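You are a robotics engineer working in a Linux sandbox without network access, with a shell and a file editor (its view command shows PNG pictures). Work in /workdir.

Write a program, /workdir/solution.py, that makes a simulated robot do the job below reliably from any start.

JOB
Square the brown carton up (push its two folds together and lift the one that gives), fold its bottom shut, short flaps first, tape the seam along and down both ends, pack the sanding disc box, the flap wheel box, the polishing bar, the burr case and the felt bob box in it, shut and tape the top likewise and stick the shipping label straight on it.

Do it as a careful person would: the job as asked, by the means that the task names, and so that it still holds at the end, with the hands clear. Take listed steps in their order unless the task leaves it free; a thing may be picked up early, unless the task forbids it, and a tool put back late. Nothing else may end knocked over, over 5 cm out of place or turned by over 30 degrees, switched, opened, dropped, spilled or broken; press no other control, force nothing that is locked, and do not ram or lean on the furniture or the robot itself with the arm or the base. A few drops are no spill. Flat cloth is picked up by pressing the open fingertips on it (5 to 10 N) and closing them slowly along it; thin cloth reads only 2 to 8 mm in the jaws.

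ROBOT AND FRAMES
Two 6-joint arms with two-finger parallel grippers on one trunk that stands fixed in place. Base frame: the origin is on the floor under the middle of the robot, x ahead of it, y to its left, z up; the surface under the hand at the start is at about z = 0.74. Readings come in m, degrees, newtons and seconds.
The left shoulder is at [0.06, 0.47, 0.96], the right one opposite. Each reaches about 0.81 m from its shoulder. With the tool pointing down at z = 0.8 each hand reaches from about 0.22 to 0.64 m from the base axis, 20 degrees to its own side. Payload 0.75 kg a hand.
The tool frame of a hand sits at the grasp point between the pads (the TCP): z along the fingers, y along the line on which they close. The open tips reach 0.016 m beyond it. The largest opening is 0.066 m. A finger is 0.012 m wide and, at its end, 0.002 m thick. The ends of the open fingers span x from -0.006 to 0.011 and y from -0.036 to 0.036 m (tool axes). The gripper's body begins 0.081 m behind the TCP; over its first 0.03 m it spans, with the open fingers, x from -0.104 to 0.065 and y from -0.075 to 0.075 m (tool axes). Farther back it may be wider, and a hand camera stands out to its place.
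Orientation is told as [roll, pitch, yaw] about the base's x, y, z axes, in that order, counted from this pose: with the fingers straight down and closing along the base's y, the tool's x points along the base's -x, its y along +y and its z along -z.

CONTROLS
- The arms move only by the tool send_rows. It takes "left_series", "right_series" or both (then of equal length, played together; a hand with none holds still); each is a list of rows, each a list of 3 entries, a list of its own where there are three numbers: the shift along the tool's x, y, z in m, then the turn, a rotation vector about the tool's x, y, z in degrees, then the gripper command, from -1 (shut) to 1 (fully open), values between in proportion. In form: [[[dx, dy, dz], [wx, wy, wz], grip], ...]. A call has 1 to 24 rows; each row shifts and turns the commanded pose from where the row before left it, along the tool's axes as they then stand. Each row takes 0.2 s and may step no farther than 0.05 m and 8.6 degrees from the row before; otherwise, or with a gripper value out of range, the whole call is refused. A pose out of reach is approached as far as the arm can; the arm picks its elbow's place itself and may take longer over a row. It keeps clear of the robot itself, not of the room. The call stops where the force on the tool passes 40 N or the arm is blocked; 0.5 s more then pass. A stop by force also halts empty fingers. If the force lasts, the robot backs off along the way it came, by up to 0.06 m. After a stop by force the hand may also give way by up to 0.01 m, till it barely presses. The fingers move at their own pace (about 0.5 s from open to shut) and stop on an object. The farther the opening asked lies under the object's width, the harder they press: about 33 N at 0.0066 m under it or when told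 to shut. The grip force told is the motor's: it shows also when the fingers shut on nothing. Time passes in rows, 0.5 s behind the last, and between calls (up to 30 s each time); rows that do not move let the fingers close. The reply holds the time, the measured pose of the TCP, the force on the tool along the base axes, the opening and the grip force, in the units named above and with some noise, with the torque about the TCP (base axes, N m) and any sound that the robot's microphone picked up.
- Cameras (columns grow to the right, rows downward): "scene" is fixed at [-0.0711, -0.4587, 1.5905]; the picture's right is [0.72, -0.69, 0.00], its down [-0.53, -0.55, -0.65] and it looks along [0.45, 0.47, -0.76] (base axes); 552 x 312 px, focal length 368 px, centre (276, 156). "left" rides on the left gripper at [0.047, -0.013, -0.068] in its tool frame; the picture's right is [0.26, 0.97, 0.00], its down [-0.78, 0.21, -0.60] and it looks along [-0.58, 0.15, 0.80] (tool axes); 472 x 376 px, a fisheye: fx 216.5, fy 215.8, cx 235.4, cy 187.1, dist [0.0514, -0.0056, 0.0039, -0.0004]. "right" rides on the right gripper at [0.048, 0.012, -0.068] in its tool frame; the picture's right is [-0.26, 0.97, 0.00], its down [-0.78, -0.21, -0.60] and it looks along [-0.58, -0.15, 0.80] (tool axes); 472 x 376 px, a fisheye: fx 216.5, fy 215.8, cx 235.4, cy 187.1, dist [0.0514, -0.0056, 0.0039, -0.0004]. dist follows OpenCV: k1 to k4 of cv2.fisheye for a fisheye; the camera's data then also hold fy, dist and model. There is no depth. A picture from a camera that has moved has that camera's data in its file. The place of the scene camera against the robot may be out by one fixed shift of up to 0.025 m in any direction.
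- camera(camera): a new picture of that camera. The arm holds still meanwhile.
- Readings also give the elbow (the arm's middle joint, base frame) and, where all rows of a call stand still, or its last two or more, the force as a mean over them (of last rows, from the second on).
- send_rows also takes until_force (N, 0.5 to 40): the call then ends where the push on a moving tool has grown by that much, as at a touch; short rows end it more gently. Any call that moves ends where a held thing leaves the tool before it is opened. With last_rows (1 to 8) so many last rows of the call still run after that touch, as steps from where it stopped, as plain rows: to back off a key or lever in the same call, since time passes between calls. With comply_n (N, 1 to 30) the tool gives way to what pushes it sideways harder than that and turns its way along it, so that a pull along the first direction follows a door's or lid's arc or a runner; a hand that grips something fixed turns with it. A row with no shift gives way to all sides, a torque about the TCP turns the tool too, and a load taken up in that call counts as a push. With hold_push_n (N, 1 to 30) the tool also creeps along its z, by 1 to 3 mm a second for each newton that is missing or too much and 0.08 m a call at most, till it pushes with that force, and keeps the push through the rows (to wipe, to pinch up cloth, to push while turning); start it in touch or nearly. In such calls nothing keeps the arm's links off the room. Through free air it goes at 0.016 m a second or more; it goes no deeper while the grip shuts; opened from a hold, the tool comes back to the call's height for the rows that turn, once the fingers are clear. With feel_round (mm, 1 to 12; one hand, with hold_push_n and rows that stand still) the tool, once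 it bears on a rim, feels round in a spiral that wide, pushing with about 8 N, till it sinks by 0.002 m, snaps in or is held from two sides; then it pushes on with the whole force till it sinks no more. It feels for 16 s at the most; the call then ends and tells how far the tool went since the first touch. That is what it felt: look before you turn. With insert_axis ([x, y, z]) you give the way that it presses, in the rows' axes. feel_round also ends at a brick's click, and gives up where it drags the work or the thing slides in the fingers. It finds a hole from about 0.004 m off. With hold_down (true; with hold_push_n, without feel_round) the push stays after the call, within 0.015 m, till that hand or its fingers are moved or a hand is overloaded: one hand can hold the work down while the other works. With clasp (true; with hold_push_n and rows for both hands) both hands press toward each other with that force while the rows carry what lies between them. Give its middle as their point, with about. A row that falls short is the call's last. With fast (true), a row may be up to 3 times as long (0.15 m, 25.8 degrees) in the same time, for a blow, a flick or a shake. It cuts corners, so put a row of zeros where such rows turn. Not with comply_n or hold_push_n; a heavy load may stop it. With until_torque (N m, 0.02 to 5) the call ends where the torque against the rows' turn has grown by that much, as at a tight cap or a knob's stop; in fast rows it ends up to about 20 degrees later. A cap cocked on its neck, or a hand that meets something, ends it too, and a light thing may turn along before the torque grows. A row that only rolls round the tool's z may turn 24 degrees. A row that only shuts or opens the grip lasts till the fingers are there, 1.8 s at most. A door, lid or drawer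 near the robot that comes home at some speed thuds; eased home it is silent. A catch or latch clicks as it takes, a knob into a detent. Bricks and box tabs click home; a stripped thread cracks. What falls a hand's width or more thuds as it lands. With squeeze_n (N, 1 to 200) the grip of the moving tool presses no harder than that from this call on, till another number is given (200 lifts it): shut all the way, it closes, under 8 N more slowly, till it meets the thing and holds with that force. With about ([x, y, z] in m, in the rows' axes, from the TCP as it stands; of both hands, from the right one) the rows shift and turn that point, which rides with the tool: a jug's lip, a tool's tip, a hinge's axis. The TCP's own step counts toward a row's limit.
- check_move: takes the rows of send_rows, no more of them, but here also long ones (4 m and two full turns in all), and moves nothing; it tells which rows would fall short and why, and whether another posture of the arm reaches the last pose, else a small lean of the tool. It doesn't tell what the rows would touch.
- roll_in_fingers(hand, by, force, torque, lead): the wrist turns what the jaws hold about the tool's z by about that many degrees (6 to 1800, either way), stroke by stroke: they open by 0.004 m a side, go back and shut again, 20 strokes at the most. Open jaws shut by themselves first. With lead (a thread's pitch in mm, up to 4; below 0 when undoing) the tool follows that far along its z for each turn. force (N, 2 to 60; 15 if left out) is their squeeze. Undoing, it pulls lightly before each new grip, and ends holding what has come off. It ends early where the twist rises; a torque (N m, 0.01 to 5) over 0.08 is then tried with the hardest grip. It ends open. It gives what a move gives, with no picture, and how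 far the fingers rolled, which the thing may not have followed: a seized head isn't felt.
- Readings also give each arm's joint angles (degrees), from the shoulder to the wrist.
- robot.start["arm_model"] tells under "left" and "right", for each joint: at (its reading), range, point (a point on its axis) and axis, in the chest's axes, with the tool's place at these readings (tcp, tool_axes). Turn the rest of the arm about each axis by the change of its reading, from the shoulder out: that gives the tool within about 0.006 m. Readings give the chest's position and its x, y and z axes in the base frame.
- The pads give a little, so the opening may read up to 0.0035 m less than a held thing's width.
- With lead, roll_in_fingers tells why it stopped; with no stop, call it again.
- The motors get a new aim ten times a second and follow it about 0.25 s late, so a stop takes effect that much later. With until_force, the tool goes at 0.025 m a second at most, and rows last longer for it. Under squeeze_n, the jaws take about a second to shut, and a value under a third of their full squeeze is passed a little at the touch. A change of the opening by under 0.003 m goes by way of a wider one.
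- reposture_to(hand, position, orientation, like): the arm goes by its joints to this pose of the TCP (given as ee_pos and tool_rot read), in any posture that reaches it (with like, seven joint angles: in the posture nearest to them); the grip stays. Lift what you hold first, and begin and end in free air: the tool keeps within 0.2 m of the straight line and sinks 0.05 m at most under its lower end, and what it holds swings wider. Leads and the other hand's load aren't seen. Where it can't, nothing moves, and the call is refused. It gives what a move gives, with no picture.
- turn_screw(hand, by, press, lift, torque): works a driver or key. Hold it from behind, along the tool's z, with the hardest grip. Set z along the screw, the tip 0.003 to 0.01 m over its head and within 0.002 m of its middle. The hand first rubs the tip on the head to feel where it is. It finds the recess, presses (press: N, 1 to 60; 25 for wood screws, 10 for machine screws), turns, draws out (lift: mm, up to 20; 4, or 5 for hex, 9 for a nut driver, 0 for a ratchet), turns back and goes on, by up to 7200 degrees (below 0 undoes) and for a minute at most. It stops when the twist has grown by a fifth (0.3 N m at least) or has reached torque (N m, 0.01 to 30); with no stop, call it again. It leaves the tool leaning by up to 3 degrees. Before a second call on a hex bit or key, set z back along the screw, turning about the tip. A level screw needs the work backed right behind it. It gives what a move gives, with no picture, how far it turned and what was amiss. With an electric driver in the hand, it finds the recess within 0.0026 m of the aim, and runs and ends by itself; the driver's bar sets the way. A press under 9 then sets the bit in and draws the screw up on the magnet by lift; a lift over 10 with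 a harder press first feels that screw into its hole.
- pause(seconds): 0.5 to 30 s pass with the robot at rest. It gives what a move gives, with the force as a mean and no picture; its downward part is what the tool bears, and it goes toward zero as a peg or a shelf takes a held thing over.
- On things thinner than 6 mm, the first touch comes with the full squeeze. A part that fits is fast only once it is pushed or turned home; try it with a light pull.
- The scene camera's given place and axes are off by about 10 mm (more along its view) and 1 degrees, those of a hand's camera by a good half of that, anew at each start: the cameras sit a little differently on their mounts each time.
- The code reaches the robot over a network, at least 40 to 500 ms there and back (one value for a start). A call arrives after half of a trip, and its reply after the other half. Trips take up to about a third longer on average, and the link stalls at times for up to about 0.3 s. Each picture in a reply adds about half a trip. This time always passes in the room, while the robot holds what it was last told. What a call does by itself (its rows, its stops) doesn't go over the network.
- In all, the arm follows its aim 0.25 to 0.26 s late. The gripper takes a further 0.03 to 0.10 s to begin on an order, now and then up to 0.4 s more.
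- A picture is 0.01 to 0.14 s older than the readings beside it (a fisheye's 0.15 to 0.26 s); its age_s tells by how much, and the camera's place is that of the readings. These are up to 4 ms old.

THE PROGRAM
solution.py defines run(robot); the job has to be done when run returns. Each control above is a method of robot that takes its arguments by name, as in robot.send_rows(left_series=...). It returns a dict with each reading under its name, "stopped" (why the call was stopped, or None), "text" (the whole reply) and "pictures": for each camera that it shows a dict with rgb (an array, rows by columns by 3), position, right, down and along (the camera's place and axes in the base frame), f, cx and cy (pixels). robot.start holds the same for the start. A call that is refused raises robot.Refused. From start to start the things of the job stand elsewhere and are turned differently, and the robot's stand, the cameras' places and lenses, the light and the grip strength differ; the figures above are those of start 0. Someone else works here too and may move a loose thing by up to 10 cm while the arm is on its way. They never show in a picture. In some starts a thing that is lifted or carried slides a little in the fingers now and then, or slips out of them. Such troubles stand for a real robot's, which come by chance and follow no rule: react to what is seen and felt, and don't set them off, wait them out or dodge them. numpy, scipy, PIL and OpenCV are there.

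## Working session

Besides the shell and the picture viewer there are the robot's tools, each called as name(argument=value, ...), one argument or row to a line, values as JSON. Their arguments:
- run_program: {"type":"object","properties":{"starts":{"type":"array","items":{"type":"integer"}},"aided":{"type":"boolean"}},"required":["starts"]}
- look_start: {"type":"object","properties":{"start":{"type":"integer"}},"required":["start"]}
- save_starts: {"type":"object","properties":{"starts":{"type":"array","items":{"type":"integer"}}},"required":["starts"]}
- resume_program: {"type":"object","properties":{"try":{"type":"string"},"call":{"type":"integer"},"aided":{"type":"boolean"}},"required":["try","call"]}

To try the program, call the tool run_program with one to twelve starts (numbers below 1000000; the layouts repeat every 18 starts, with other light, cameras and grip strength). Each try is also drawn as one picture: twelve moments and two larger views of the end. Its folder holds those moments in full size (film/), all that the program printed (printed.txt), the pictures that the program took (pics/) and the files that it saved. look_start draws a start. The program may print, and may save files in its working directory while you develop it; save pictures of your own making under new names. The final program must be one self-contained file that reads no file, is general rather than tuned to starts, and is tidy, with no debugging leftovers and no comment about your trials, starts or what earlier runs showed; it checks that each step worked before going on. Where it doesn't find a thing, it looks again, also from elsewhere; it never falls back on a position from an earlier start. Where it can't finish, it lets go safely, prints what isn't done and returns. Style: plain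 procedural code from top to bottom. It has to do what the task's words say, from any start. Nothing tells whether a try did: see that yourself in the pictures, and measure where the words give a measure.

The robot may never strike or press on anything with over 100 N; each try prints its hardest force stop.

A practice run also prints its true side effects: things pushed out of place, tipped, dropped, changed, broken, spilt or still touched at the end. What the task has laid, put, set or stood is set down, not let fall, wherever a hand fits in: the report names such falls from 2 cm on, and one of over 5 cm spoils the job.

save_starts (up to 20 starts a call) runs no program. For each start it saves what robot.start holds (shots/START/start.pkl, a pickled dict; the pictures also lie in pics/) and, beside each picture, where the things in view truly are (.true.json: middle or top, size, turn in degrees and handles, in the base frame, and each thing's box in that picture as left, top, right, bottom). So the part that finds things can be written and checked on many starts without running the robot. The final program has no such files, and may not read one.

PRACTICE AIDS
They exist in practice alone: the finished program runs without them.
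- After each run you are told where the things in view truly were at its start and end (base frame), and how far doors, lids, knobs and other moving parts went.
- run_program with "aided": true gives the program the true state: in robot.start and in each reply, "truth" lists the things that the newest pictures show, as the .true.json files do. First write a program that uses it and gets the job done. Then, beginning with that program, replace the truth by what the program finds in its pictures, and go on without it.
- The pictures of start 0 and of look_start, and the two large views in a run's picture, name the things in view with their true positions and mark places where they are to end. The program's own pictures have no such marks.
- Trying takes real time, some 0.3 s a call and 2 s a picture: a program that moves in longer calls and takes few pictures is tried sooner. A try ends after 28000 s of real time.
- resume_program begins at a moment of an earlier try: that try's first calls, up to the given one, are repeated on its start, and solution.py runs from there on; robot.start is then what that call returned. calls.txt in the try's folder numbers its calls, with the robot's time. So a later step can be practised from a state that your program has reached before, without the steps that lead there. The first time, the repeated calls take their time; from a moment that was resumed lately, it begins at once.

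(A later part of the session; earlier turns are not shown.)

```bash
cd /workdir && sed -n 396,584p src/a_motion.py
```

```text
                           for T, t in zip(between(a.pose, then[hand].pose, shares), shares)]
        now = then
    return {hand: [np.array(column) for column in zip(*rows[hand])] for hand in rows}


def perform(script, leeway=0.024, **options):
    """Plays a script on from where the hands are."""
    start = beat(**{hand: act(meant(hand), S.opening[hand], S.push[hand]) for b in script for hand in b.acts})
    rows = {}
    for hand, (poses, pushes, openings) in trace([start] + script, rough=False).items():
        Q = joints_for(hand, poses, np.sign(S.q[hand][4]))
        if np.abs(np.diff(Q, axis=0)).max() > 60 or (Q[1:] < LOWEST - 8).any() or (Q[1:] > HIGHEST + 4).any():
            raise Trouble('the %s arm cannot go straight to where it is needed' % hand)
        rows[hand] = list(zip(Q, pushes, openings))[1:]
    play(rows, leeway, **options)


def go_to_start(script):
    """Brings the hands round all obstacles to the first beat, in postures that suit the whole script."""
    for hand, a in script[0].acts.items():
        S.opening[hand] = a.opening
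    travel({hand: postures(hand, poses)[0] for hand, (poses, _, _) in trace(script).items()})


def go_open(poses):
    go_to_start([beat(**{hand: act(T, OPEN) for hand, T in poses.items()})])


def rest(*hands):
    go_open({hand: REST[hand] for hand in hands})


def carry_out(script, later=()):
    """Plays a script that later beats may follow. Its second beat is still in free air, and serves to correct the aims."""
    go_to_start([*script, *later])
    perform(script[1:2])
    learn_lag(script[1].acts, 0.7)
    if script[2:]:
        perform(script[2:])


# ---------------------------------------------------------------- keeping clear

FINGERS = np.vstack([grid(xs, [-y, y], [z]) for xs, y, z in (([-4, 8], 2, 16), ([-12, 12], 10, -4), ([-20, 0, 17], 17, -22),
                                                             ([-26, 0, 22], 23, -38), ([-32, 0, 27], 29, -55))]) / 1000
HAND_BODY = np.vstack([grid([-35, 15], [-75, -38, 0, 38, 75], [-77, -105]), grid([-104, -70], [-21, 21], [-83, -128]),
                       grid([60], [-28, 28], [-68, -90])]) / 1000
WRIST = grid([0], [0], [-0.135, -0.165])
ARM_RADIUS = 0.04
ROBOT_PARTS = [(shifted(0, 0, 0.6), vec(0.19, 0.7, 0.238)),
               (shifted(0.05, 0.47, 0.9), vec(0.09, 0.08, 0.1)), (shifted(0.05, -0.47, 0.9), vec(0.09, 0.08, 0.1))]
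BENCH_TOP = np.eye(4), vec(2, 2, TABLE)
SWEEP = vec(1, 1, 0.8, 0.4, 0.4, 0.25)          # roughly how far a degree of each joint moves the hand
UNFIT = 10                                      # the strain from which on a plan cannot be carried out
REST = {hand: shifted(0.32, -0.45 * SIDE[hand], 1.0) @ pointing(0, 90) for hand in HANDS}


def load_of(points=np.zeros((0, 3)), weight=0.0, centre=ZERO, tip=TIP * UP):
    """What a hand carries, in the tool's frame. Pushes act at the tip."""
    return SimpleNamespace(points=points, weight=weight, centre=centre, tip=tip)


def body(hand, Q, opening, load):
    """Points on the fingers, the hand and its load, and balls along the arm, with their radii."""
    elbow, wrist, R = links(Q, S.base[hand])
    tool = np.vstack([FINGERS, HAND_BODY, load.points, WRIST]) + HAND_LENGTH * UP
    kink = S.base[hand] + 0.3 * (spin(2, Q[:, 0]) @ spin(1, Q[:, 1]))[..., 2]
    arm = wrist[:, None] + (elbow - wrist)[:, None] * np.arange(7)[:, None] / 6
    centres = np.concatenate([wrist[:, None] + tool @ R.transpose(0, 2, 1), arm, kink[:, None]], axis=1)
    centres[:, :len(FINGERS)] += np.sign(FINGERS[:, 1:2]) * (R[:, :, 1].T * opening / 2).T[:, None]
    return centres, np.repeat([0, ARM_RADIUS], [len(tool) - 2, 10])


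def gaps(centres, radii, blocks):
    """For each set of balls and each block (pose, half sizes): the gap between them, or a lower bound if it is wide."""
    points, out = centres.reshape(-1, 3).T.copy(), np.full((len(centres), len(blocks)), 0.04)
    low, high = points.min(1) - 0.08, points.max(1) + 0.08
    for k, (T, half) in enumerate(blocks):
        if (np.abs(np.clip(T[:3, 3], low, high) - T[:3, 3]) <= np.abs(T[:3, :3]) @ half).all():
            d = np.abs(T[:3, :3].T @ (points - T[:3, 3:])) - half[:, None]
            distance = np.sqrt(np.square(np.maximum(d, 0)).sum(0)) + np.minimum(d.max(0), 0)
            out[:, k] = (distance.reshape(len(centres), -1) - radii).min(1)
    return out


def gap_between(left, right):
    (a, ra), (b, rb) = left, right
    squares = (a * a).sum(2)[:, :, None] + (b * b).sum(2)[:, None] - 2 * a @ b.transpose(0, 2, 1)
    return (np.sqrt(np.abs(squares)) - ra[:, None] - rb).min((1, 2)) - 0.01


def blocks_but(*names):
    return ROBOT_PARTS + [block for name, blocks in S.blocks.items() if name not in names for block in blocks]


def strain(traces, blocks, T=np.eye(4), loads=None):
    """How near a traced script, set at T, comes to the joints' limits, the blocks, the table and the other arm."""
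    margins, bodies = [], []
    for hand, (poses, _, openings) in traces.items():
        Q, load = postures(hand, T @ poses), (loads or {}).get(hand, load_of())
        bodies.append(body(hand, Q, openings, load))
        if load.weight > 2:
            margins.append((LADEN_REACH - norm(links(Q, ZERO)[1][:, :2]).max()) / 0.03)
        lowest = bodies[-1][0][:, len(FINGERS):len(FINGERS) + len(HAND_BODY), 2].min()
        margins += [*joint_margins(Q), (lowest - TABLE - 0.003) / 0.006, *((gaps(*bodies[-1], blocks).min(0) - 0.002) / 0.012)]
    if len(bodies) == 2:
        margins.append(gap_between(*bodies).min() / 0.012)
    return tightness(np.array(margins))


def easiest(script_of, choices, awkwardness, blocks):
    """Of the scripts for all choices of figures, the one with the least strain and awkwardness, and that sum."""
    least, best = np.inf, None
    for figures in sorted(itertools.product(*choices), key=lambda figures: np.abs(figures) @ awkwardness):
        cost = np.abs(figures) @ awkwardness
        if cost < least:
            script = script_of(*figures)
            cost += strain(trace(script), blocks)
            if cost < least:
                least, best = cost, script
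    return least, best


def way_round(start, goal):
    """Postures of both arms to pass on the way from start to goal, so that they touch nothing."""
    blocks, moving = blocks_but() + [BENCH_TOP], (start != goal).any(1)[:, None]

    def lack(way):
        Q = np.concatenate([np.linspace(a, b, 4 + int(np.abs((b - a) * SWEEP).max() / 2.5)) for a, b in zip(way, way[1:])])
        bodies = [body(hand, Q[:, i], S.opening[hand], S.load[hand]) for i, hand in enumerate(HANDS)]
        room = np.column_stack([gaps(*bodies[i], blocks) for i in np.flatnonzero(moving)] + [gap_between(*bodies) - 0.015])
        gone = np.r_[0, np.abs(np.diff(Q, axis=0) * SWEEP).max((1, 2)).cumsum()][:, None] * 0.001
        return (np.minimum(0.025, np.minimum(room[0] + gone, room[-1] + gone[-1] - gone) - 0.005) - room).max()

    best = lack([start, goal]), [start, goal]
    for k in range(500):
        if best[0] <= 0:
            break
        if k > 100 and k % 2 and len(best[1]) > 2:
            middle = [q + S.random.normal(size=q.shape) * 4 / SWEEP * moving for q in best[1][1:-1]]
        else:
            shares = [S.random.uniform(*span, (2, 1)) for span in ([(0, 1)] if k % 3 else [(0, 0.4), (0.6, 1)])]
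            middle = [start + (goal - start) * t + moving * min(1.6, 0.3 + k / 60)
                      * (S.random.normal(size=start.shape) * [12, 10, 14, 10, 12, 10] - [0, 20, 0, 0, 0, 0]) for t in shares]
        way = [start] + [np.where(moving, np.clip(q, LOWEST + 8, HIGHEST - 3), q) for q in middle] + [goal]
        best = min(best, (lack(way), way), key=lambda tried: tried[0])
    if best[0] > 0.02:
        raise Trouble('there is no free way for the arms')
    return best[1]


def travel(goals):
    """Takes arms through free air to a posture each, easing off at the start and the end."""
    goals = {hand: q for hand, q in goals.items() if np.abs(q - S.q[hand]).max() > 0.3}
    if not goals:
        return stay(HANDS, 2)
    start = np.array([S.q[hand] for hand in HANDS])
    way, times = np.array(way_round(start, np.array([goals.get(hand, S.q[hand]) for hand in HANDS]))), [0]
    for a, b in zip(way, way[1:]):
        poses = tool_pose(np.linspace(a, b, 11), ZERO)
        rows = max(np.abs(b - a).max() / 12, *(10 * strides(poses[:, i], 0.044, 7.6).max() for i in (0, 1)))
        times.append(times[-1] + 0.01 + rows * (1 + max(S.load[hand].weight for hand in goals) / 8))
    pace = np.r_[0, np.convolve(np.ones(math.ceil(times[-1])), [1, 2, 2, 1, 0]).cumsum()]
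    path = interp1d(np.divide(times, times[-1]), way, axis=0)(pace / pace[-1])
    sides = np.where(path[..., 4] < 0, -1, 1)
    path[1:-2, :, 4] = (sides * np.maximum(np.abs(path[..., 4]), 7))[1:-2]
    for part in np.split(path, np.flatnonzero(np.diff(sides, axis=0).any(1)) + 1):
        for i, hand in enumerate(HANDS):
            if part[0, i, 4] * S.q[hand][4] < 0 and not reposture(hand, part[0, i]):
                raise Trouble('the %s wrist does not bend the other way' % hand)
        play({hand: [(q, ZERO, S.opening[hand]) for q in part[:, i]] for i, hand in enumerate(HANDS) if hand in goals})
    learn_lag(goals)


def wall_at(y):
    return shifted(0, y + 1, 0), vec(2, 1, 3)


def begin(robot):
    S.robot, S.last, S.random = robot, robot.start, np.random.default_rng(0)
    S.base, S.packed, S.gun_home, S.gun_out, S.rips = dict(SHOULDER), [], None, False, 0
    S.q, S.aim, S.way, S.push, S.mount, S.lens, S.gain, S.fingers, S.pose = ({} for _ in range(9))
    S.errors = {hand: np.zeros(15) for hand in HANDS}
    S.bias = {hand: np.zeros(6) for hand in HANDS}
    S.opening = {hand: OPEN for hand in HANDS}
    S.load = {hand: load_of() for hand in HANDS}
    S.blocks = {'unseen': [(shifted(0, 0, TABLE), vec(2, 2, 0.09)), (shifted(1, 0, TABLE), vec(0.4, 2, 0.28))],
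                'wall': [wall_at(0.58)]}
    take_readings_as_aims()
```

```bash
cd /workdir && cat src/c_survey.py
```

```text
# ---------------------------------------------------------------- calibration

ERROR_SPREAD = np.r_[1.5, 0.5, 0.5, 3, 3, 3, [0.005] * 3, [0.007] * 3, [0.5] * 3]    # joints, stand, camera mount


def spot_flat_carton(views):
    proofs = [evidence(CARTON, view, vec(0.42, 0.03, TABLE), 0.4) for view in views]
    x, cost = best_figures(lambda y: -support(flat_slab(y), proofs), vec(0.4, 0.03, -90),
                           vec(0.22, -0.2, -150), vec(0.62, 0.25, -30), 30)
    if cost > -100:
        raise Trouble('the flat carton is not in sight')
    return x


def varied_postures(hand, target, count):
    """Postures, as unlike each other as can be, in which the hand's camera sees the target."""
    Q = S.random.uniform(LOWEST + 8, HIGHEST - 5, (150000, 6))
    Q[:, 0] = (50 + Q[:, 0] * 0.3) * SIDE[hand]
    T = tool_pose(Q, S.base[hand])
    lens = T[:, :3, 3] + T[:, :3, :3] @ S.mount[hand][:3, 3]
    d = np.einsum('nij,ni->nj', T[:, :3, :3], target - lens)
    ahead, aside = atan(-d[:, 0], d[:, 2]), atan(d[:, 1], norm(d[:, ::2])) + 5 * SIDE[hand]
    Q = Q[(np.abs(norm(d) - 0.32) < 0.1) & (ahead > 0) & (ahead < 45) & (np.abs(aside) < np.where(ahead > 30, 10, 25))
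          & (lens[:, 2] > TABLE + 0.55 * norm(d)) & (np.abs(Q[:, 4]) > 15)]
    Q = Q[gaps(*body(hand, Q, OPEN, load_of()), blocks_but()).min(1) > 0.035]
    chosen = [S.q[hand]]
    for _ in range(count):
        chosen.append(Q[np.min([norm((Q - q) * [2, 2, 1, 1, 1, 0.6]) for q in chosen], axis=0).argmax()])
    for k in range(1, count):
        chosen[k:] = sorted(chosen[k:], key=lambda q: np.abs(q - chosen[k - 1]).max())
    return chosen[1:]


def outline_in(view, flat):
    """The flat carton's outline in a view whose own pose is only roughly known."""
    def shape(x):
        return moved(shifted(x[0], x[1], TABLE + x[3]) @ turned(vec(x[4], x[5], 0)) @ placed(0, 0, x[2], -TABLE), FLAT_BLOCKS)

    proofs = [evidence(CARTON, view, vec(flat[0], flat[1], TABLE), 0.3)]
    x, _ = best_figures(lambda y: -support(flat_slab(y), proofs), flat, flat - [0.06, 0.06, 14], flat + [0.06, 0.06, 14], 12)
    x = np.r_[x, ZERO]
    blocks = shape(fit_edges(CARTON, shape, x, x, vec(0.03, 0.03, 6, 0.02, 4, 4), [view], (16, 10, 6, 3, 2, 2)))
    return match_edges(CARTON, blocks, view, 2) if agreement(CARTON, blocks, [view])[0] > 0.8 else None


def fit_arm_errors(views, flat):
    """Finds the arms' errors for which all views put the flat carton in one place."""
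    matches = [match for match in (outline_in(view, flat) for view in views) if match]

    def errors(x):
        for view in views:
            view.pose = eye(view.hand, view.q, x[4:19] if view.hand == 'left' else x[19:])
        return edge_errors(flat_carton(x), matches) + x[3]

    x = guess = np.r_[flat, np.zeros(31)]
    for tolerance in (8, 2, 0.6, 0.6):
        x = improve(errors, x, guess, np.r_[0.05, 0.05, 10, 0.3, ERROR_SPREAD, ERROR_SPREAD], tolerance)
    if (np.abs(errors(x)) < 1.5).mean() < 0.88 or len(matches) < 0.7 * len(views):
        raise Trouble('the views of the flat carton do not agree')
    for hand, found in zip(HANDS, (x[4:19], x[19:])):
        S.q[hand] = S.q[hand] + (found - S.errors[hand])[:6]
        S.errors[hand], S.base[hand] = found, SHOULDER[hand] + found[6:9]
    return x[:3]


def calibrate():
    """Looks at the flat carton in many postures, to learn how the joints misread and how the cameras sit."""
    views = []
    for y in (0.2, 0.45):
        go_open({hand: shifted(0.34, -y * SIDE[hand], 1.0) @ pointing(0, 90) for hand in HANDS})
        views += [take_view(hand) for hand in HANDS]
    flat = spot_flat_carton(views[:2])
    for hand in HANDS:
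        rest(OTHER[hand])
        for q in varied_postures(hand, vec(flat[0], flat[1], TABLE), 11):
            travel({hand: q})
            views.append(take_view(hand))
    believe(changed(FLAT, slice(3), fit_arm_errors(views, flat)))
    return views


# ---------------------------------------------------------------- finding things

def viewpoint(target, azimuth, elevation, distance):
    """The tool pose in which the hand's camera sees the target from there, just clear of the fingers."""
    return shifted(target) @ pointing(azimuth, elevation) @ shifted(0, 0, -distance) @ turned(EY, 14) @ shifted(-0.047, 0, 0.068)


def look(target, hands, elevation, distance, turn=0):
    """Views of the target from about the side of each hand's shoulder, turned round it by that much."""
    goals = {hand: meant(hand) for hand in HANDS if hand not in hands}
    for hand in hands:
        tried = []
        for a, e, d in grid([-30, -15, 0, 15, 30], [-15, 0, 15], [0, 0.06]):
            goals[hand] = viewpoint(target, bearing(hand, target) + turn + a, elevation + e, distance + d)
            traces = trace([beat(**{name: act(T, OPEN) for name, T in goals.items()})])
            tried.append((strain(traces, blocks_but(), loads=S.load) + 0.02 * norm([a / 20, e / 15, d / 0.06]), goals[hand]))
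        goals[hand] = min(tried, key=lambda t: t[0])[1]
    go_open({hand: goals[hand] for hand in hands})
    return [take_view(hand) for hand in hands]


def patches(it, view):
    """Places on the bench where the view shows the thing's colours at about its size."""
    mask = cv2.morphologyEx(np.isin(view.kind, it.colours).astype(np.uint8), cv2.MORPH_CLOSE, np.ones((3, 3)))
    _, _, stats, pixels = cv2.connectedComponentsWithStats(cv2.morphologyEx(mask, cv2.MORPH_OPEN, np.ones((5, 5))))
    places = on_level(view, pixels[1:], it.level)
    areas = stats[1:, 4] * (norm(places - view.pose[:3, 3]) / S.lens[view.hand]['f']) ** 2
    return places[(areas > 0.0008) & (areas < 0.02) & (np.abs(places[:, 0] - 0.5) < 0.33) & (np.abs(places[:, 1] - 0.03) < 0.66)]


def refine(it, pose, views):
    """The thing's pose near the given one, and a score that is 0 where the views do not bear it out."""
    def shape(y):
        return moved(pose @ placed(*y, 0), it.shape)

    x = fit_edges(it, shape, ZERO, ZERO, vec(0.006, 0.006, 5), views, (7, 4, 3, 2))
    share, length = agreement(it, shape(x), views)
    pose = pose @ placed(*x, 0)
    whole = it.name != GUN.name or any(sample(view.kind, project(view, apply(pose, GRIP_SPOT[None]))) == RED for view in views)
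    return pose, length * share ** 6 if whole and share > 0.75 and length > 0.08 else 0


def locate(it, views):
    """The pose in which the thing's shape fits the views, or None."""
    taken = blocks_but(it.name, 'carton', 'unseen', 'wall')
    seen = [(place, view) for view in views for place in patches(it, view) if gaps(place[None], 0, taken).min() > 0.005]
    fits = [(None, 0)]
    while seen and len(fits) <= 5:
        group = max(([(p, view) for p, view in seen if norm(p - place) < 0.04] for place, _ in seen), key=len)
        place = np.median([p for p, _ in group], axis=0)
        seen = [(p, view) for p, view in seen if norm(p - place) >= 0.04]
        near = sorted((view for _, view in group), key=lambda view: norm(view.pose[:3, 3] - place))[:5]
        proofs = [evidence(it, view, place, norm(corners_of(it.shape)).max() + 0.03) for view in near]
        guess, span = np.r_[place[:2], 0], vec(0.035, 0.035, it.turns / 2)
        x, _ = best_figures(lambda y: -support(moved(placed(*y, it.level) @ it.lying, it.shape), proofs),
                            guess, guess - span, guess + span, 20)
        fits.append(refine(it, placed(*x, it.level) @ it.lying, near))
    pose, score = max(fits, key=lambda fit: fit[1])
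    return locate(UPTURNED_GUN, views) if not score and it is GUN and S.gun_out else pose


def note_place(it, pose):
    S.pose[it.name], S.blocks[it.name] = pose, moved(pose, it.hull)


def search_for(it):
    """Looks all over the bench."""
    for x, y, _ in grid([0.36, 0.56], [-0.42, 0.45, 0.2, -0.2], [0]):
        hand = 'left' if y > 0 else 'right'
        rest(OTHER[hand])
        pose = locate(it, look(vec(x, y, TABLE), [hand], 65, 0.32))
        if pose is not None:
            return note_place(it, pose)
    raise Trouble('the %s is not to be found' % it.name)


def review(views):
    """Notes loose things that the views show to have been moved, and tells whether there are any."""
    changes = 0
    for it in ITEMS + [GUN]:
        if it.name in S.blocks and it.name not in S.packed and not refine(it, S.pose[it.name], views)[1]:
            pose = locate(it, views)
            if pose is not None and 0.025 < norm((pose - S.pose[it.name])[:3, 3]) < 0.13:
                note_place(it, pose)
                changes += 1
    return changes > 0


def find(it, hand):
    """Takes a close look at a thing where it was last seen, and searches for it if it is gone."""
    for turn in (0, 25, -25, 0, 25):
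        place = S.pose[it.name][:3, 3]
        target = apply(S.pose[it.name], -0.04 * EX) if it is GUN else place
        pose = locate(it, look(target, [hand], 70, 0.3 if it is GUN else 0.22, turn))
        if pose is not None:
            note_place(it, pose)
            if norm(pose[:3, 3] - place) < 0.03:
                return pose
        elif turn > 0:
            search_for(it)
    raise Trouble('the %s is not to be made out' % it.name)


def is_in_place(it, view):
    """Whether the view shows the thing, and little of the background, where it was last seen."""
    origin, directions, votes = evidence(it, view, S.pose[it.name][:3, 3], 0.2, 6000)
    votes = votes[np.isfinite(depths(moved(S.pose[it.name], it.shape), origin, directions))]
    return votes.sum() > 0.4 * len(votes)


def reach_for(it, hand, planner):
    """Brings the open fingers round a thing and returns the plan for it. It looks on the way, as the thing may be moved."""
    for looks in range(3):
        go_to_start(planner().reaching)
        pose, score = refine(it, S.pose[it.name], [take_view(hand)])
        if score:
            note_place(it, pose)
        if score or looks:
            plan = planner()
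            carry_out(plan.reaching[:2], plan.reaching[2:] + plan.lifting)
            if is_in_place(it, take_view(hand)):
                perform(plan.reaching[2:])
                return plan
            perform(plan.reaching[:1])
        find(it, hand)
    raise Trouble('the %s does not stay where it was seen' % it.name)


def map_bench(views):
    """Finds the bench's near edge, the wall at its left end and the foot of the leaflet that stands at the back."""
    def votes(xs, ys):
        kinds = np.array([sample(view.kind, project(view, grid(xs, ys, [TABLE]))) for view in views]).reshape(-1, len(xs), len(ys))
        return (kinds == BENCH).sum(0), np.isin(kinds, [GREY, WHITE]).sum(0)

    ys = np.arange(0.57, 0.8, 0.005)
    bench, pale = votes(np.arange(0.33, 0.7, 0.02), ys)
    S.blocks['wall'] = [wall_at(ys[np.argmax((bench - 2 * pale).sum(0).cumsum())] - 0.003)]
    xs, ys = np.arange(0.12, 0.95, 0.005), np.arange(-0.35, 0.45, 0.02)
    bench, pale = votes(xs, ys)
    S.edge = xs[np.argmax((bench > pale + 1).mean(1) > 0.15)]
    covered = ndimage.binary_opening((pale > 8 * bench) & (xs > S.edge + 0.2)[:, None], np.ones((20, 10)))
    feet = vec(*[(xs[column.argmax()], y) for column, y in zip(covered.T, ys) if column.any()])
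    if len(feet):
        slope = np.median(feet[6:, 0] - feet[:-6, 0]) / 0.12
        foot = placed(*np.median(feet, axis=0), -atan(slope, 1))
        S.blocks['leaflet'] = [(foot @ turned(EY, 26) @ shifted(0.05, 0, 0.15), vec(0.06, 0.23 + abs(np.ptp(feet[:, 1]) / 2 - 0.2), 0.16))]


def mask_fingers(hand, views):
    """What is dark in most of a camera's views is its own open fingers."""
    views = [view for view in views if view.hand == hand]
    S.fingers[hand] = ndimage.binary_dilation(np.mean([view.kind == DARK for view in views], axis=0) > 0.7, iterations=4)
    for view in views:
        view.kind[S.fingers[hand]] = HIDDEN


def survey():
    """Calibrates both arms and finds everything on the bench."""
    for hand in HANDS:
        set_up_camera(hand)
        reposture(hand, S.q[hand])
    views = insist(calibrate)
    for hand in HANDS:
        mask_fingers(hand, views)
    map_bench(views)
    for it in [GUN, LABEL] + ITEMS:
        pose = locate(it, views)
        if pose is None:
            search_for(it)
        else:
            note_place(it, pose)
    del S.blocks['unseen']


def believe(*boxes):
    """The carton stands in one of these ways, most likely in the first."""
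    S.box, S.boxes = boxes[0], np.unique(boxes, axis=0)
    S.blocks['carton'] = [carton_hull(box) for box in S.boxes]


def work(script, outcome, later=()):
    """Carries out a script that should leave the carton like outcome."""
    try:
        carry_out(script, later)
    finally:
        believe(outcome, S.box, changed(S.box, slice(3), outcome[:3]))


def fit_carton(guess, views, proofs, doubt):
    """The carton's figures near the guess that suit the views best, and how well they do."""
    def lack(box):
        return 0.05 * np.abs(box - guess)[SHEAR:].sum() - support(carton_blocks(box), proofs)

    x, taped = guess, guess[LOWER].mean() > 45
    span = vec(*doubt * vec(0.11, 0.11, 30), 45 if guess[ROLL] and not taped else 12, *np.zeros(9))
    for share in (1, 0.2):
        x, _ = best_figures(lack, x, x - share * span, np.minimum(x + share * span, changed(x + 99, SHEAR, 88.5)), 12 * doubt)
        for k in () if guess[ROLL] else (6, 7, 4, 5):
            x = min((changed(x, k, angle) for angle in [guess[k], *range(-60, 91, 6)]), key=lack)
    flaps = 0.1 if x[SHEAR] > 80 else 1
    spread = vec(0.01, 0.01, 4, 4 * flaps, *[6 * flaps] * 4, *[0 if taped else 2 * flaps] * 4, 0)
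    x = fit_edges(CARTON, carton_blocks, x, x, spread, views, (8, 5, 3, 2))
    return x, -lack(x)


def see_carton():
    """Finds out how the carton stands now."""
    for turn, elevation, doubt, enough in ((0, 42, 1, 0.85), (25, 55, 1, 0.8), (-25, 55, 2, 0.75), (10, 65, 2, 0.7)):
        centre = level_frame(S.box)[:3, 3]
        views = S.views = look(centre, HANDS, elevation, 0.34, turn)
        review(views)
        proofs = [evidence(CARTON, view, centre, 0.2 + 0.1 * doubt, 4000) for view in views]
        box, _ = max((fit_carton(guess, views, proofs, doubt) for guess in S.boxes), key=lambda fit: fit[1])
        share, length = agreement(CARTON, carton_blocks(box), views)
        if share > enough and length > 0.4:
            return believe(box)
        if share > 0.5:
            believe(box, *S.boxes)
    raise Trouble('the carton is not to be made out')


# ---------------------------------------------------------------- trying again

def back_off():
    """Takes the hands off whatever they touch."""
    wait(1.5)
    for hand in HANDS:
        if has_lost_load(hand):
            let_go(hand, 0)
        room = gaps(*body(hand, S.q[hand][None], S.opening[hand], S.load[hand]), blocks_but() + [BENCH_TOP]).min()
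        for rise, back in ((0.07, 0.03), (0.03, 0.04), (0.02, 0)) if room < 0.025 else ():
            T = shifted(0, 0, rise) @ meant(hand) @ shifted(0, 0, -back)
            try:
                perform([beat(0.006, **{hand: act(between(meant(hand), T, [0.2])[0], S.opening[hand])}),
                         beat(0.015, **{hand: act(T, S.opening[hand])})])
                break
            except Trouble:
                continue
        reposture(hand, S.q[hand])


def insist(action, *arguments, tries=3):
    for left in reversed(range(tries)):
        try:
            return action(*arguments)
        except Trouble:
            back_off()
            if not left:
                raise


def work_until(done, action, *arguments, tries=3):
    """Works on the carton and looks at it, until it is as it should be."""
    for _ in range(tries):
        try:
            action(*arguments)
        except Trouble:
            back_off()
        see_carton()
        if done():
            return
    raise Trouble('the carton does not take the shape that it should')
```

```bash
cd /workdir && cat src/d_carton.py
```

```text
# ---------------------------------------------------------------- squaring up

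def carton_points(box):
    """Points along the edges of the walls and flaps, in the carton's upright frame."""
    spots = grid([-1, -0.5, 0, 0.5, 1], [1], [-1, 1])
    return apply(inverse(level_frame(box)), np.vstack([apply(T, spots * half) for T, half in carton_blocks(box)]))


def crowding(points, blocks, least=0.004):
    return tightness((gaps(points[None], 0, blocks)[0] - least) / 0.012)


def squaring(opened, style, floors=(0, 0)):
    """Raises the right fold against the left hand, then bends the tube well past square so that it stays open.

    The frame lies on the table under the left fold; opened is the angle that the short walls have at the start.
    A fold gives only if it is pushed right on its crease, so the fingertips first feel for the table: floors.
    """
    def left(x, z, tilt, push=ZERO):
        return touch(vec(x, 0, floors[0] + z), pointing(skew, 90 - tilt, left_roll), 0, push)

    def right(angle, x=0.0, z=0.0, tilt=15, push=ZERO, finger=1):
        fold = 2 * vec(HALF_LENGTH + HALF_WIDTH * cos(angle), 0, HALF_WIDTH * sin(angle)) + [-0.006, 0, floors[1] + 0.004]
        axes = turned(EX, 15 * (finger < 0)) @ pointing(180, 90 - tilt, right_roll)
        return touch(fold + [x, 0, z], axes, OPEN, push, y=-finger * sin(right_roll) * OPEN / 2)

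    def tilt(angle):
        return np.interp(angle, [60, 65, 85, 98], [first_tilt, first_tilt + 3, 46, 50])

    def squeeze(angle, step, rows=1):
        force = np.interp(angle, [7, 12, 25, 40, 60], [16, 14, 8, 4, 2]) * EX
        return beat(step, rows, left=left(-0.006, 0, tilt(angle), force - 2 * UP), right=right(angle, push=-force))

    first_tilt, skew, left_roll, right_roll = *style[:2], *np.copysign(90, style[2:])
    room, low = max(0, 0.11 * cos(opened) - 0.01), -0.0102 * (opened < 4)
    feeling = [beat(step, left=left(-0.006, z, tilt(opened), -force * UP), right=right(opened, 0.014, low + z, push=-force * UP))
               for z, step, force in ((0.09, 0, 0), (0.013, 0.015, 0), (0, 0.003, 2))]
    lifting = [beat(0.003, left=left(-0.006, 0, tilt(opened)), right=right(opened, 0.011)),
               beat(0.003, right=right(opened)), squeeze(opened, 0.004, 4),
               *(squeeze(angle, 0.002 + angle / 5000) for angle in (7, 12, 25) if angle > opened)]
    bending = [*(squeeze(angle, 0.01) for angle in (40, 50, 60) if angle > opened),
               beat(0.003, left=left(-0.006, 0.008, tilt(opened) + 2, 2 * EX)),
               *(beat(0.012, left=left(room - 0.006, 0.01, tilt(angle), 2 * EX), right=right(angle, room, z, push=-2 * EX))
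                 for angle, z in ((65, -0.003), (85, -0.007), (98, -0.012)) if angle > opened),
               beat(0.003, right=right(98, room, -0.018, 10, -2 * EX)),
               beat(left=left(room - 0.05, 0.06, 46)), beat(left=left(room - 0.18, 0.17, 36)),
               *(beat(0.008, right=right(angle, room - 0.065, 0.001, 0, -force * UP, -1))
                 for angle, force in ((110, 5), (120, 5), (130, 6), (136, 8)))]
    leaving = [beat(0.01, right=right(angle, room - 0.06, z, 0, finger=-1))
               for angle, z in ((130, 0.004), (115, 0.006), (100, 0.011), (90, 0.036))]
    return feeling, lifting, bending, leaving


def dragging(start, goal, style):
    """Two fingertips press on the flat carton and draw it along."""
    def finger(side, share, z, force):
        hand = HANDS[side > 0]
        along, across, elevation = style[3:] if side > 0 else style[:3]
        point = apply(placed(*(start + (goal - start) * share)), vec(side * along, across, z))
        return touch(point, pointing(bearing(hand, point), elevation), 0, -force * UP, x=0.0085)

    return [both(finger, 0, 0.08, 0), both(finger, 0, 0.025, 0, step=0.015), both(finger, 0, 0.007, 0, step=0.004),
            both(finger, 0, 0.006, 5, rows=2), both(finger, 0.5, 0.006, 5, step=0.006), both(finger, 1, 0.006, 5, step=0.006),
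            both(finger, 1, 0.02, 0, step=0.005), both(finger, 1, 0.08, 0)]


def open_carton():
    """Squares the carton up, or first draws it to where both folds can be got at."""
    box, blocks, opened = S.box, blocks_but('carton'), 90 - S.box[SHEAR]
    swept = grid(np.linspace(-0.185, 0.185, 15), np.linspace(-0.124, 0.124, 11), [0.025])

    def fold_frame(x):
        return placed(*x[:3]) @ shifted(-HALF_LENGTH - HALF_WIDTH * cos(opened), x[3], 0)

    def cost(x):
        passed = np.vstack([apply(placed(*place), swept) for place in np.linspace(box[:3], x[:3], 4)[1:]])
        return (strain(trace(sum(squaring(opened, x[4:])[:3], [])), blocks, fold_frame(x))
                + crowding(passed, blocks, 0) + tightness(vec(x[0] - S.edge - 0.06) / 0.02)
                + norm((x - plain) * [4, 4, 0.01, 5, 0.01, 0.01, 0, 0]))

    def scripts(floors=(0, 0)):
        return [set_at(fold_frame(here), part) for part in squaring(opened, here[4:], floors)]

    def span():
        return norm((measured('right') - measured('left'))[:2, 3])

    plain, lowest, highest = np.r_[box[:3], 0, 33, 0, 1, 1], [-0.038, 27, -30, -1, -1], [0.038, 35, 30, 1, 1]
    here, here_cost = best_figures(cost, plain, [*box[:3], *lowest], [*box[:3], *highest], 15)
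    if opened < 8 and here_cost > 2.5 + 4 * S.drags:
        there, there_cost = good_figures(cost, here, [0.3, -0.08, -120, *lowest], [0.56, 0.16, -60, *highest], (1.5, 2, 2.5, 3))
        if there_cost < here_cost - 0.5:
            style, _ = best_figures(lambda y: strain(trace(dragging(box[:3], there[:3], y)), blocks) + norm(y[1::3]) * 8,
                                    [0.1, 0, 80] * 2, [0.07, -0.03, 65] * 2, [0.14, 0.03, 85] * 2, 6)
            S.drags += 1
            return work(dragging(box[:3], there[:3], style), changed(box, slice(3), there[:3]))
    go_to_start(sum(scripts(), []))
    if review([take_view(hand) for hand in HANDS]):
        return
    middle = apply(placed(*box[:3]), 0.025 * cos(opened) * EX)
    work(scripts()[0], changed(box, [0, 1, SHEAR], [middle[0], middle[1], 0]), sum(scripts()[1:], []))
    felt = lag_of('left')[2] + 0.0005, lag_of('right')[2] - 0.0015
    _, lifting, bending, leaving = scripts(np.clip(felt, [0, -0.003], 0.003))
    perform(lifting[:1])
    learn_lag(['right'], 1)
    perform(lifting[1:3])
    before = span()
    perform(lifting[2:])
    if opened < 8 and before - span() < 0.009:
        perform(lifting[::-1])
        raise Trouble('the folds do not give')
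    perform(bending)
    wait(20 if opened < 60 else 10)
    perform(leaving)


# ---------------------------------------------------------------- turning and shifting the carton

def tipped(box):
    """The carton after a quarter turn that takes its top away from the robot."""
    upper, lower = (np.full(4, 90.0 * (box[end].mean() > 45)) for end in (UPPER, LOWER))
    return np.r_[box[:3], 0, upper, lower, 0] if box[ROLL] else np.r_[box[:3], 0, lower, upper, 90]


def carton_way(box, goal):
    """The poses through which the carton's upright frame is taken to the goal: first along the bench, then over."""
    before, after = (level_frame(b)[2, 3] - TABLE for b in (box, goal))
    way = [placed(*(box + (goal - box) * t)[:3], TABLE + before) for t in np.linspace(0, 1, 2 + int(abs(goal[2] - box[2]) / 10))]
    return way + [placed(*goal[:3], TABLE + before * cos(tip) + after * sin(tip)) @ turned(EX, -tip)
                  for tip in range(15, 91, 15) if box[ROLL] != goal[ROLL]]


def clasping(way, lift, force, opening, style):
    """Both hands press on the end walls and take the carton along its way.

    The carton can swing between the fingertips, so they press on it above the middle of the side that is to be up.
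    They slip if they meet the wall more than some 40 degrees (the cone) from square on.
    """
    up = way[-1][2, :3]

    def hand(side, T, rise, gap, push):
        cone, lean = style[2:4] if side > 0 else style[:2]
        axes = turned(EX, atan(-up[1], up[2]) / 2 - lean) @ pointing(90 + 90 * side, cone)
        pose = touch(side * (HALF_LENGTH + BOARD + gap) * EX + style[4] * up, axes, x=-0.0035).pose
        return act(shifted(0, 0, rise) @ T @ pose, opening, -side * push * T[:3, 0])

    return [both(hand, way[0], 0.07, 0.028, 0), both(hand, way[0], 0, 0.014, 0, step=0.018), both(hand, way[0], 0, 0, 0, step=0.004),
            both(hand, way[0], 0, -0.002, force, rows=3), *(both(hand, T, lift, -0.002, force, step=0.01, rows=2) for T in way),
            both(hand, way[-1], -0.001, -0.002, force, step=0.003), both(hand, way[-1], 0, 0.008, 0, step=0.003),
            both(hand, way[-1], 0.07, 0.028, 0, step=0.018)]


def job(*scripts, **loads):
    """A piece of work on the carton: for a place of the carton, it gives the strain of each of the ways to do it."""
    ways = [trace(script) for script in scripts]
    return lambda station: [strain(traces, blocks_but('carton'), station, loads) for traces in ways]


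def move_carton(goal, jobs):
    """Brings the carton, shaped like goal, to the place that suits the next jobs best."""
    box, blocks, points, walls = S.box, blocks_but('carton'), carton_points(S.box), carton_blocks(S.box)
    if box[ROLL] == goal[ROLL]:
        manner, heights = (0.002, 7, 0.05) if S.packed else (0.008, 5, 0.05), (0.004, 0.028)
    elif goal[ROLL]:
        manner, heights = (0.012, 7, 0.012), (0.035, 0.055)
    else:
        manner, heights = (0.012, 5, 0.012), (0.025, 0.029)

    def cost(x):
        way = carton_way(box, changed(goal, slice(3), x[:3]))
        script = clasping(way, *manner, x[3:])
        hands = np.vstack([apply(a.pose, HAND_BODY) for a in script[2].acts.values()])
        return (strain(trace(script), blocks) + crowding(hands, walls, 0)
                + crowding(np.vstack([apply(T, points) for T in way[1:]]), blocks) + tightness(vec(x[0] - S.edge - 0.055) / 0.03)
                + sum(min(task(placed(*x[:3], way[-1][2, 3]))) for task in jobs) + np.maximum(x[[3, 5]] - 41, 0).sum() / 4)

    x, least = good_figures(cost, [*box[:3], 40, 0, 40, 0, 0], [0.31, -0.1, -110, 30, -40, 30, -40, heights[0]],
                            [0.52, 0.14, -12, 65, 30, 65, 30, heights[1]], (3, 5, UNFIT, UNFIT))
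    if least > 3 * UNFIT:
        raise Trouble('there is no place for the carton at which the work can go on')
    goal = changed(goal, [0, 1, 2, SHEAR], [*x[:3], 0])
    work(clasping(carton_way(box, goal), *manner, x[3:]), goal)


def tip_carton(*jobs):
    goal = tipped(S.box)
    work_until(lambda: S.box[ROLL] == goal[ROLL], move_carton, goal, jobs)


def shift_carton(*jobs):
    def worst():
        return max(min(task(level_frame(S.box))) for task in jobs)

    standards = iter([UNFIT, 2 * UNFIT, 2 * UNFIT])
    if worst() > 3:
        work_until(lambda: worst() < next(standards), lambda: move_carton(S.box, jobs))


# ---------------------------------------------------------------- flaps

def on_flap(wall, angle, radius, off=0.003):
    """A spot on an upper flap, off outside its inner face, and the direction that folds the flap in."""
    T = wall_frames(0)[wall] @ shifted(0, 0, SHORT_HINGE if wall < 2 else LONG_HINGE) @ turned(EX, angle)
    return apply(T, vec(0, off, radius)), -T[:3, 1]


def short_folding():
    """Both short flaps are bent far in, as they spring back."""
    def hand(side, angle, elevation, radius, force):
        spot, inward = on_flap(int(side < 0), angle, radius)
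        return touch(spot, pointing(90 + 90 * side, elevation), 0.045, force * inward, x=-0.0035 if angle < elevation else 0.0085)

    stages = [(0, 30, 0.046, 0), (20, 33, 0.046, 3), (45, 35, 0.04, 4), (70, 35, 0.038, 4), (90, 38, 0.034, 5),
              (105, 46, 0.03, 6), (118, 52, 0.028, 7), (131, 53, 0.028, 8)]
    return ([both(hand, -40, 30, 0.07, 0), both(hand, -20, 30, 0.046, 0, step=0.01), *(both(hand, *s, step=0.004) for s in stages)],
            [both(hand, 90, 50, 0.032, 0, step=0.005), both(hand, 45, 45, 0.05, 0, step=0.01), both(hand, -30, 40, 0.1, 0)])


def spreading():
    """Both long flaps are bent outward, to let the hands in."""
    def hand(side, angle, radius, force):
        spot, inward = on_flap(2 + (side > 0), angle, radius, -0.003)
        return touch(spot, turned(EX, side * (angle + 20) * 0.3) @ pointing(90 + 90 * side, 60), 0, -force * inward, x=0.0085)

    return ([both(hand, 8, 0.11, 0), both(hand, 15, 0.058, 0, step=0.012),
             *(both(hand, angle, 0.058, 4, step=0.005) for angle in (-10, -30, -55, -78))],
            [both(hand, angle, radius, 0, step=0.012) for angle, radius in ((-50, 0.058), (-20, 0.06), (-5, 0.12))])


def long_folding(lean, skew, near_done=False, far_done=False):
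    """The left fingers spread between the short flaps and take them down, while the right hand folds the near long flap.

    The right hand then straddles the carton's edge, so that the carton cannot slide when the left folds the far one.
    """
    def wedge(x, z, opening=0.04):
        return touch(vec(x, 0.027, z), pointing(90, 90), opening)

    def near(angle, force=0, off=ZERO):
        spot, inward = on_flap(3, angle, max(0.046, 0.054 - angle / 4000))
        return touch(spot + off, pointing(90, 48, -90) @ turned(EY, lean), OPEN, force * inward, y=-0.034)

    def far(angle, force=0, off=ZERO):
        spot, inward = on_flap(2, angle, 0.056)
        return touch(spot + off, turned(EX, -10) @ pointing(skew, 25 + angle / 6), 0, force * inward, x=0.0085)

    beside = near(0, 0, vec(0, -0.065, -0.01))
    wedging = [beat(left=wedge(-0.14, 0.1), right=beside), beat(0.02, left=wedge(0, 0.075)), beat(0.006, left=wedge(0, 0.048)),
               beat(rows=5, left=wedge(0, 0.048, 0.061)), beat(0.004, left=wedge(0, 0.034, 0.061))]
    leaving = [beat(rows=3, left=wedge(0, 0.034)), beat(0.012, left=wedge(0, 0.08)), beat(left=wedge(-0.13, 0.12))]
    nearer = [*(beat(0.005, right=near(angle, 4)) for angle in (0, 20, 45, 70, 90)), beat(rows=2, right=near(90, 10))]
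    farther = [beat(left=far(0, 0, vec(-0.05, 0.06, 0.05))), beat(0.02, left=far(0, 0, vec(0, 0.06, -0.012))),
               *(beat(0.005, left=far(angle, 4)) for angle in (0, 20, 45, 70, 90)), beat(rows=2, left=far(90, 8))]
    if near_done or far_done:
        folding = [beat(right=beside, **farther[0].acts), farther[1], *(nearer + farther[2:] if near_done else farther[2:] + nearer)]
    else:
        folding = wedging + nearer + leaving + farther
    return folding, [beat(0.008, left=far(60), right=near(60)),
                     beat(0.02, left=far(30, 0, vec(0, 0.03, 0.04)), right=near(30, 0, vec(0, -0.04, 0.04)))]


SHORT_FOLDING, SPREADING = [short_folding()], [spreading()]


def long_foldings(*done):
    return [long_folding(0, 0, *done), long_folding(-25, 15, *done)]


def folding_job(ways):
    return job(*(folding for folding, _ in ways))


def bend(ways, seconds, flaps, angle):
    """Plays the easiest of some folding scripts on the carton and holds its end, so that the creases set."""
    shift_carton(folding_job(ways))
    scripts = ways[np.argmin(folding_job(ways)(level_frame(S.box)))]
    folding, leaving = (set_at(level_frame(S.box), script) for script in scripts)
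    work(folding, changed(S.box, flaps, angle), leaving)
    wait(seconds)
    perform(leaving)


def fold_short_flaps():
    work_until(lambda: S.box[SHORT].min() > 55, bend, SHORT_FOLDING, 12, SHORT, 81)


def spread_long_flaps():
    work_until(lambda: S.box[LONG].max() < -22, bend, SPREADING, 0.5, LONG, -37)


def fold_long_flaps():
    work_until(lambda: S.box[LONG].min() > 42, lambda: bend(long_foldings(*S.box[LONG][::-1] > 30), 12, LONG, 55))
```

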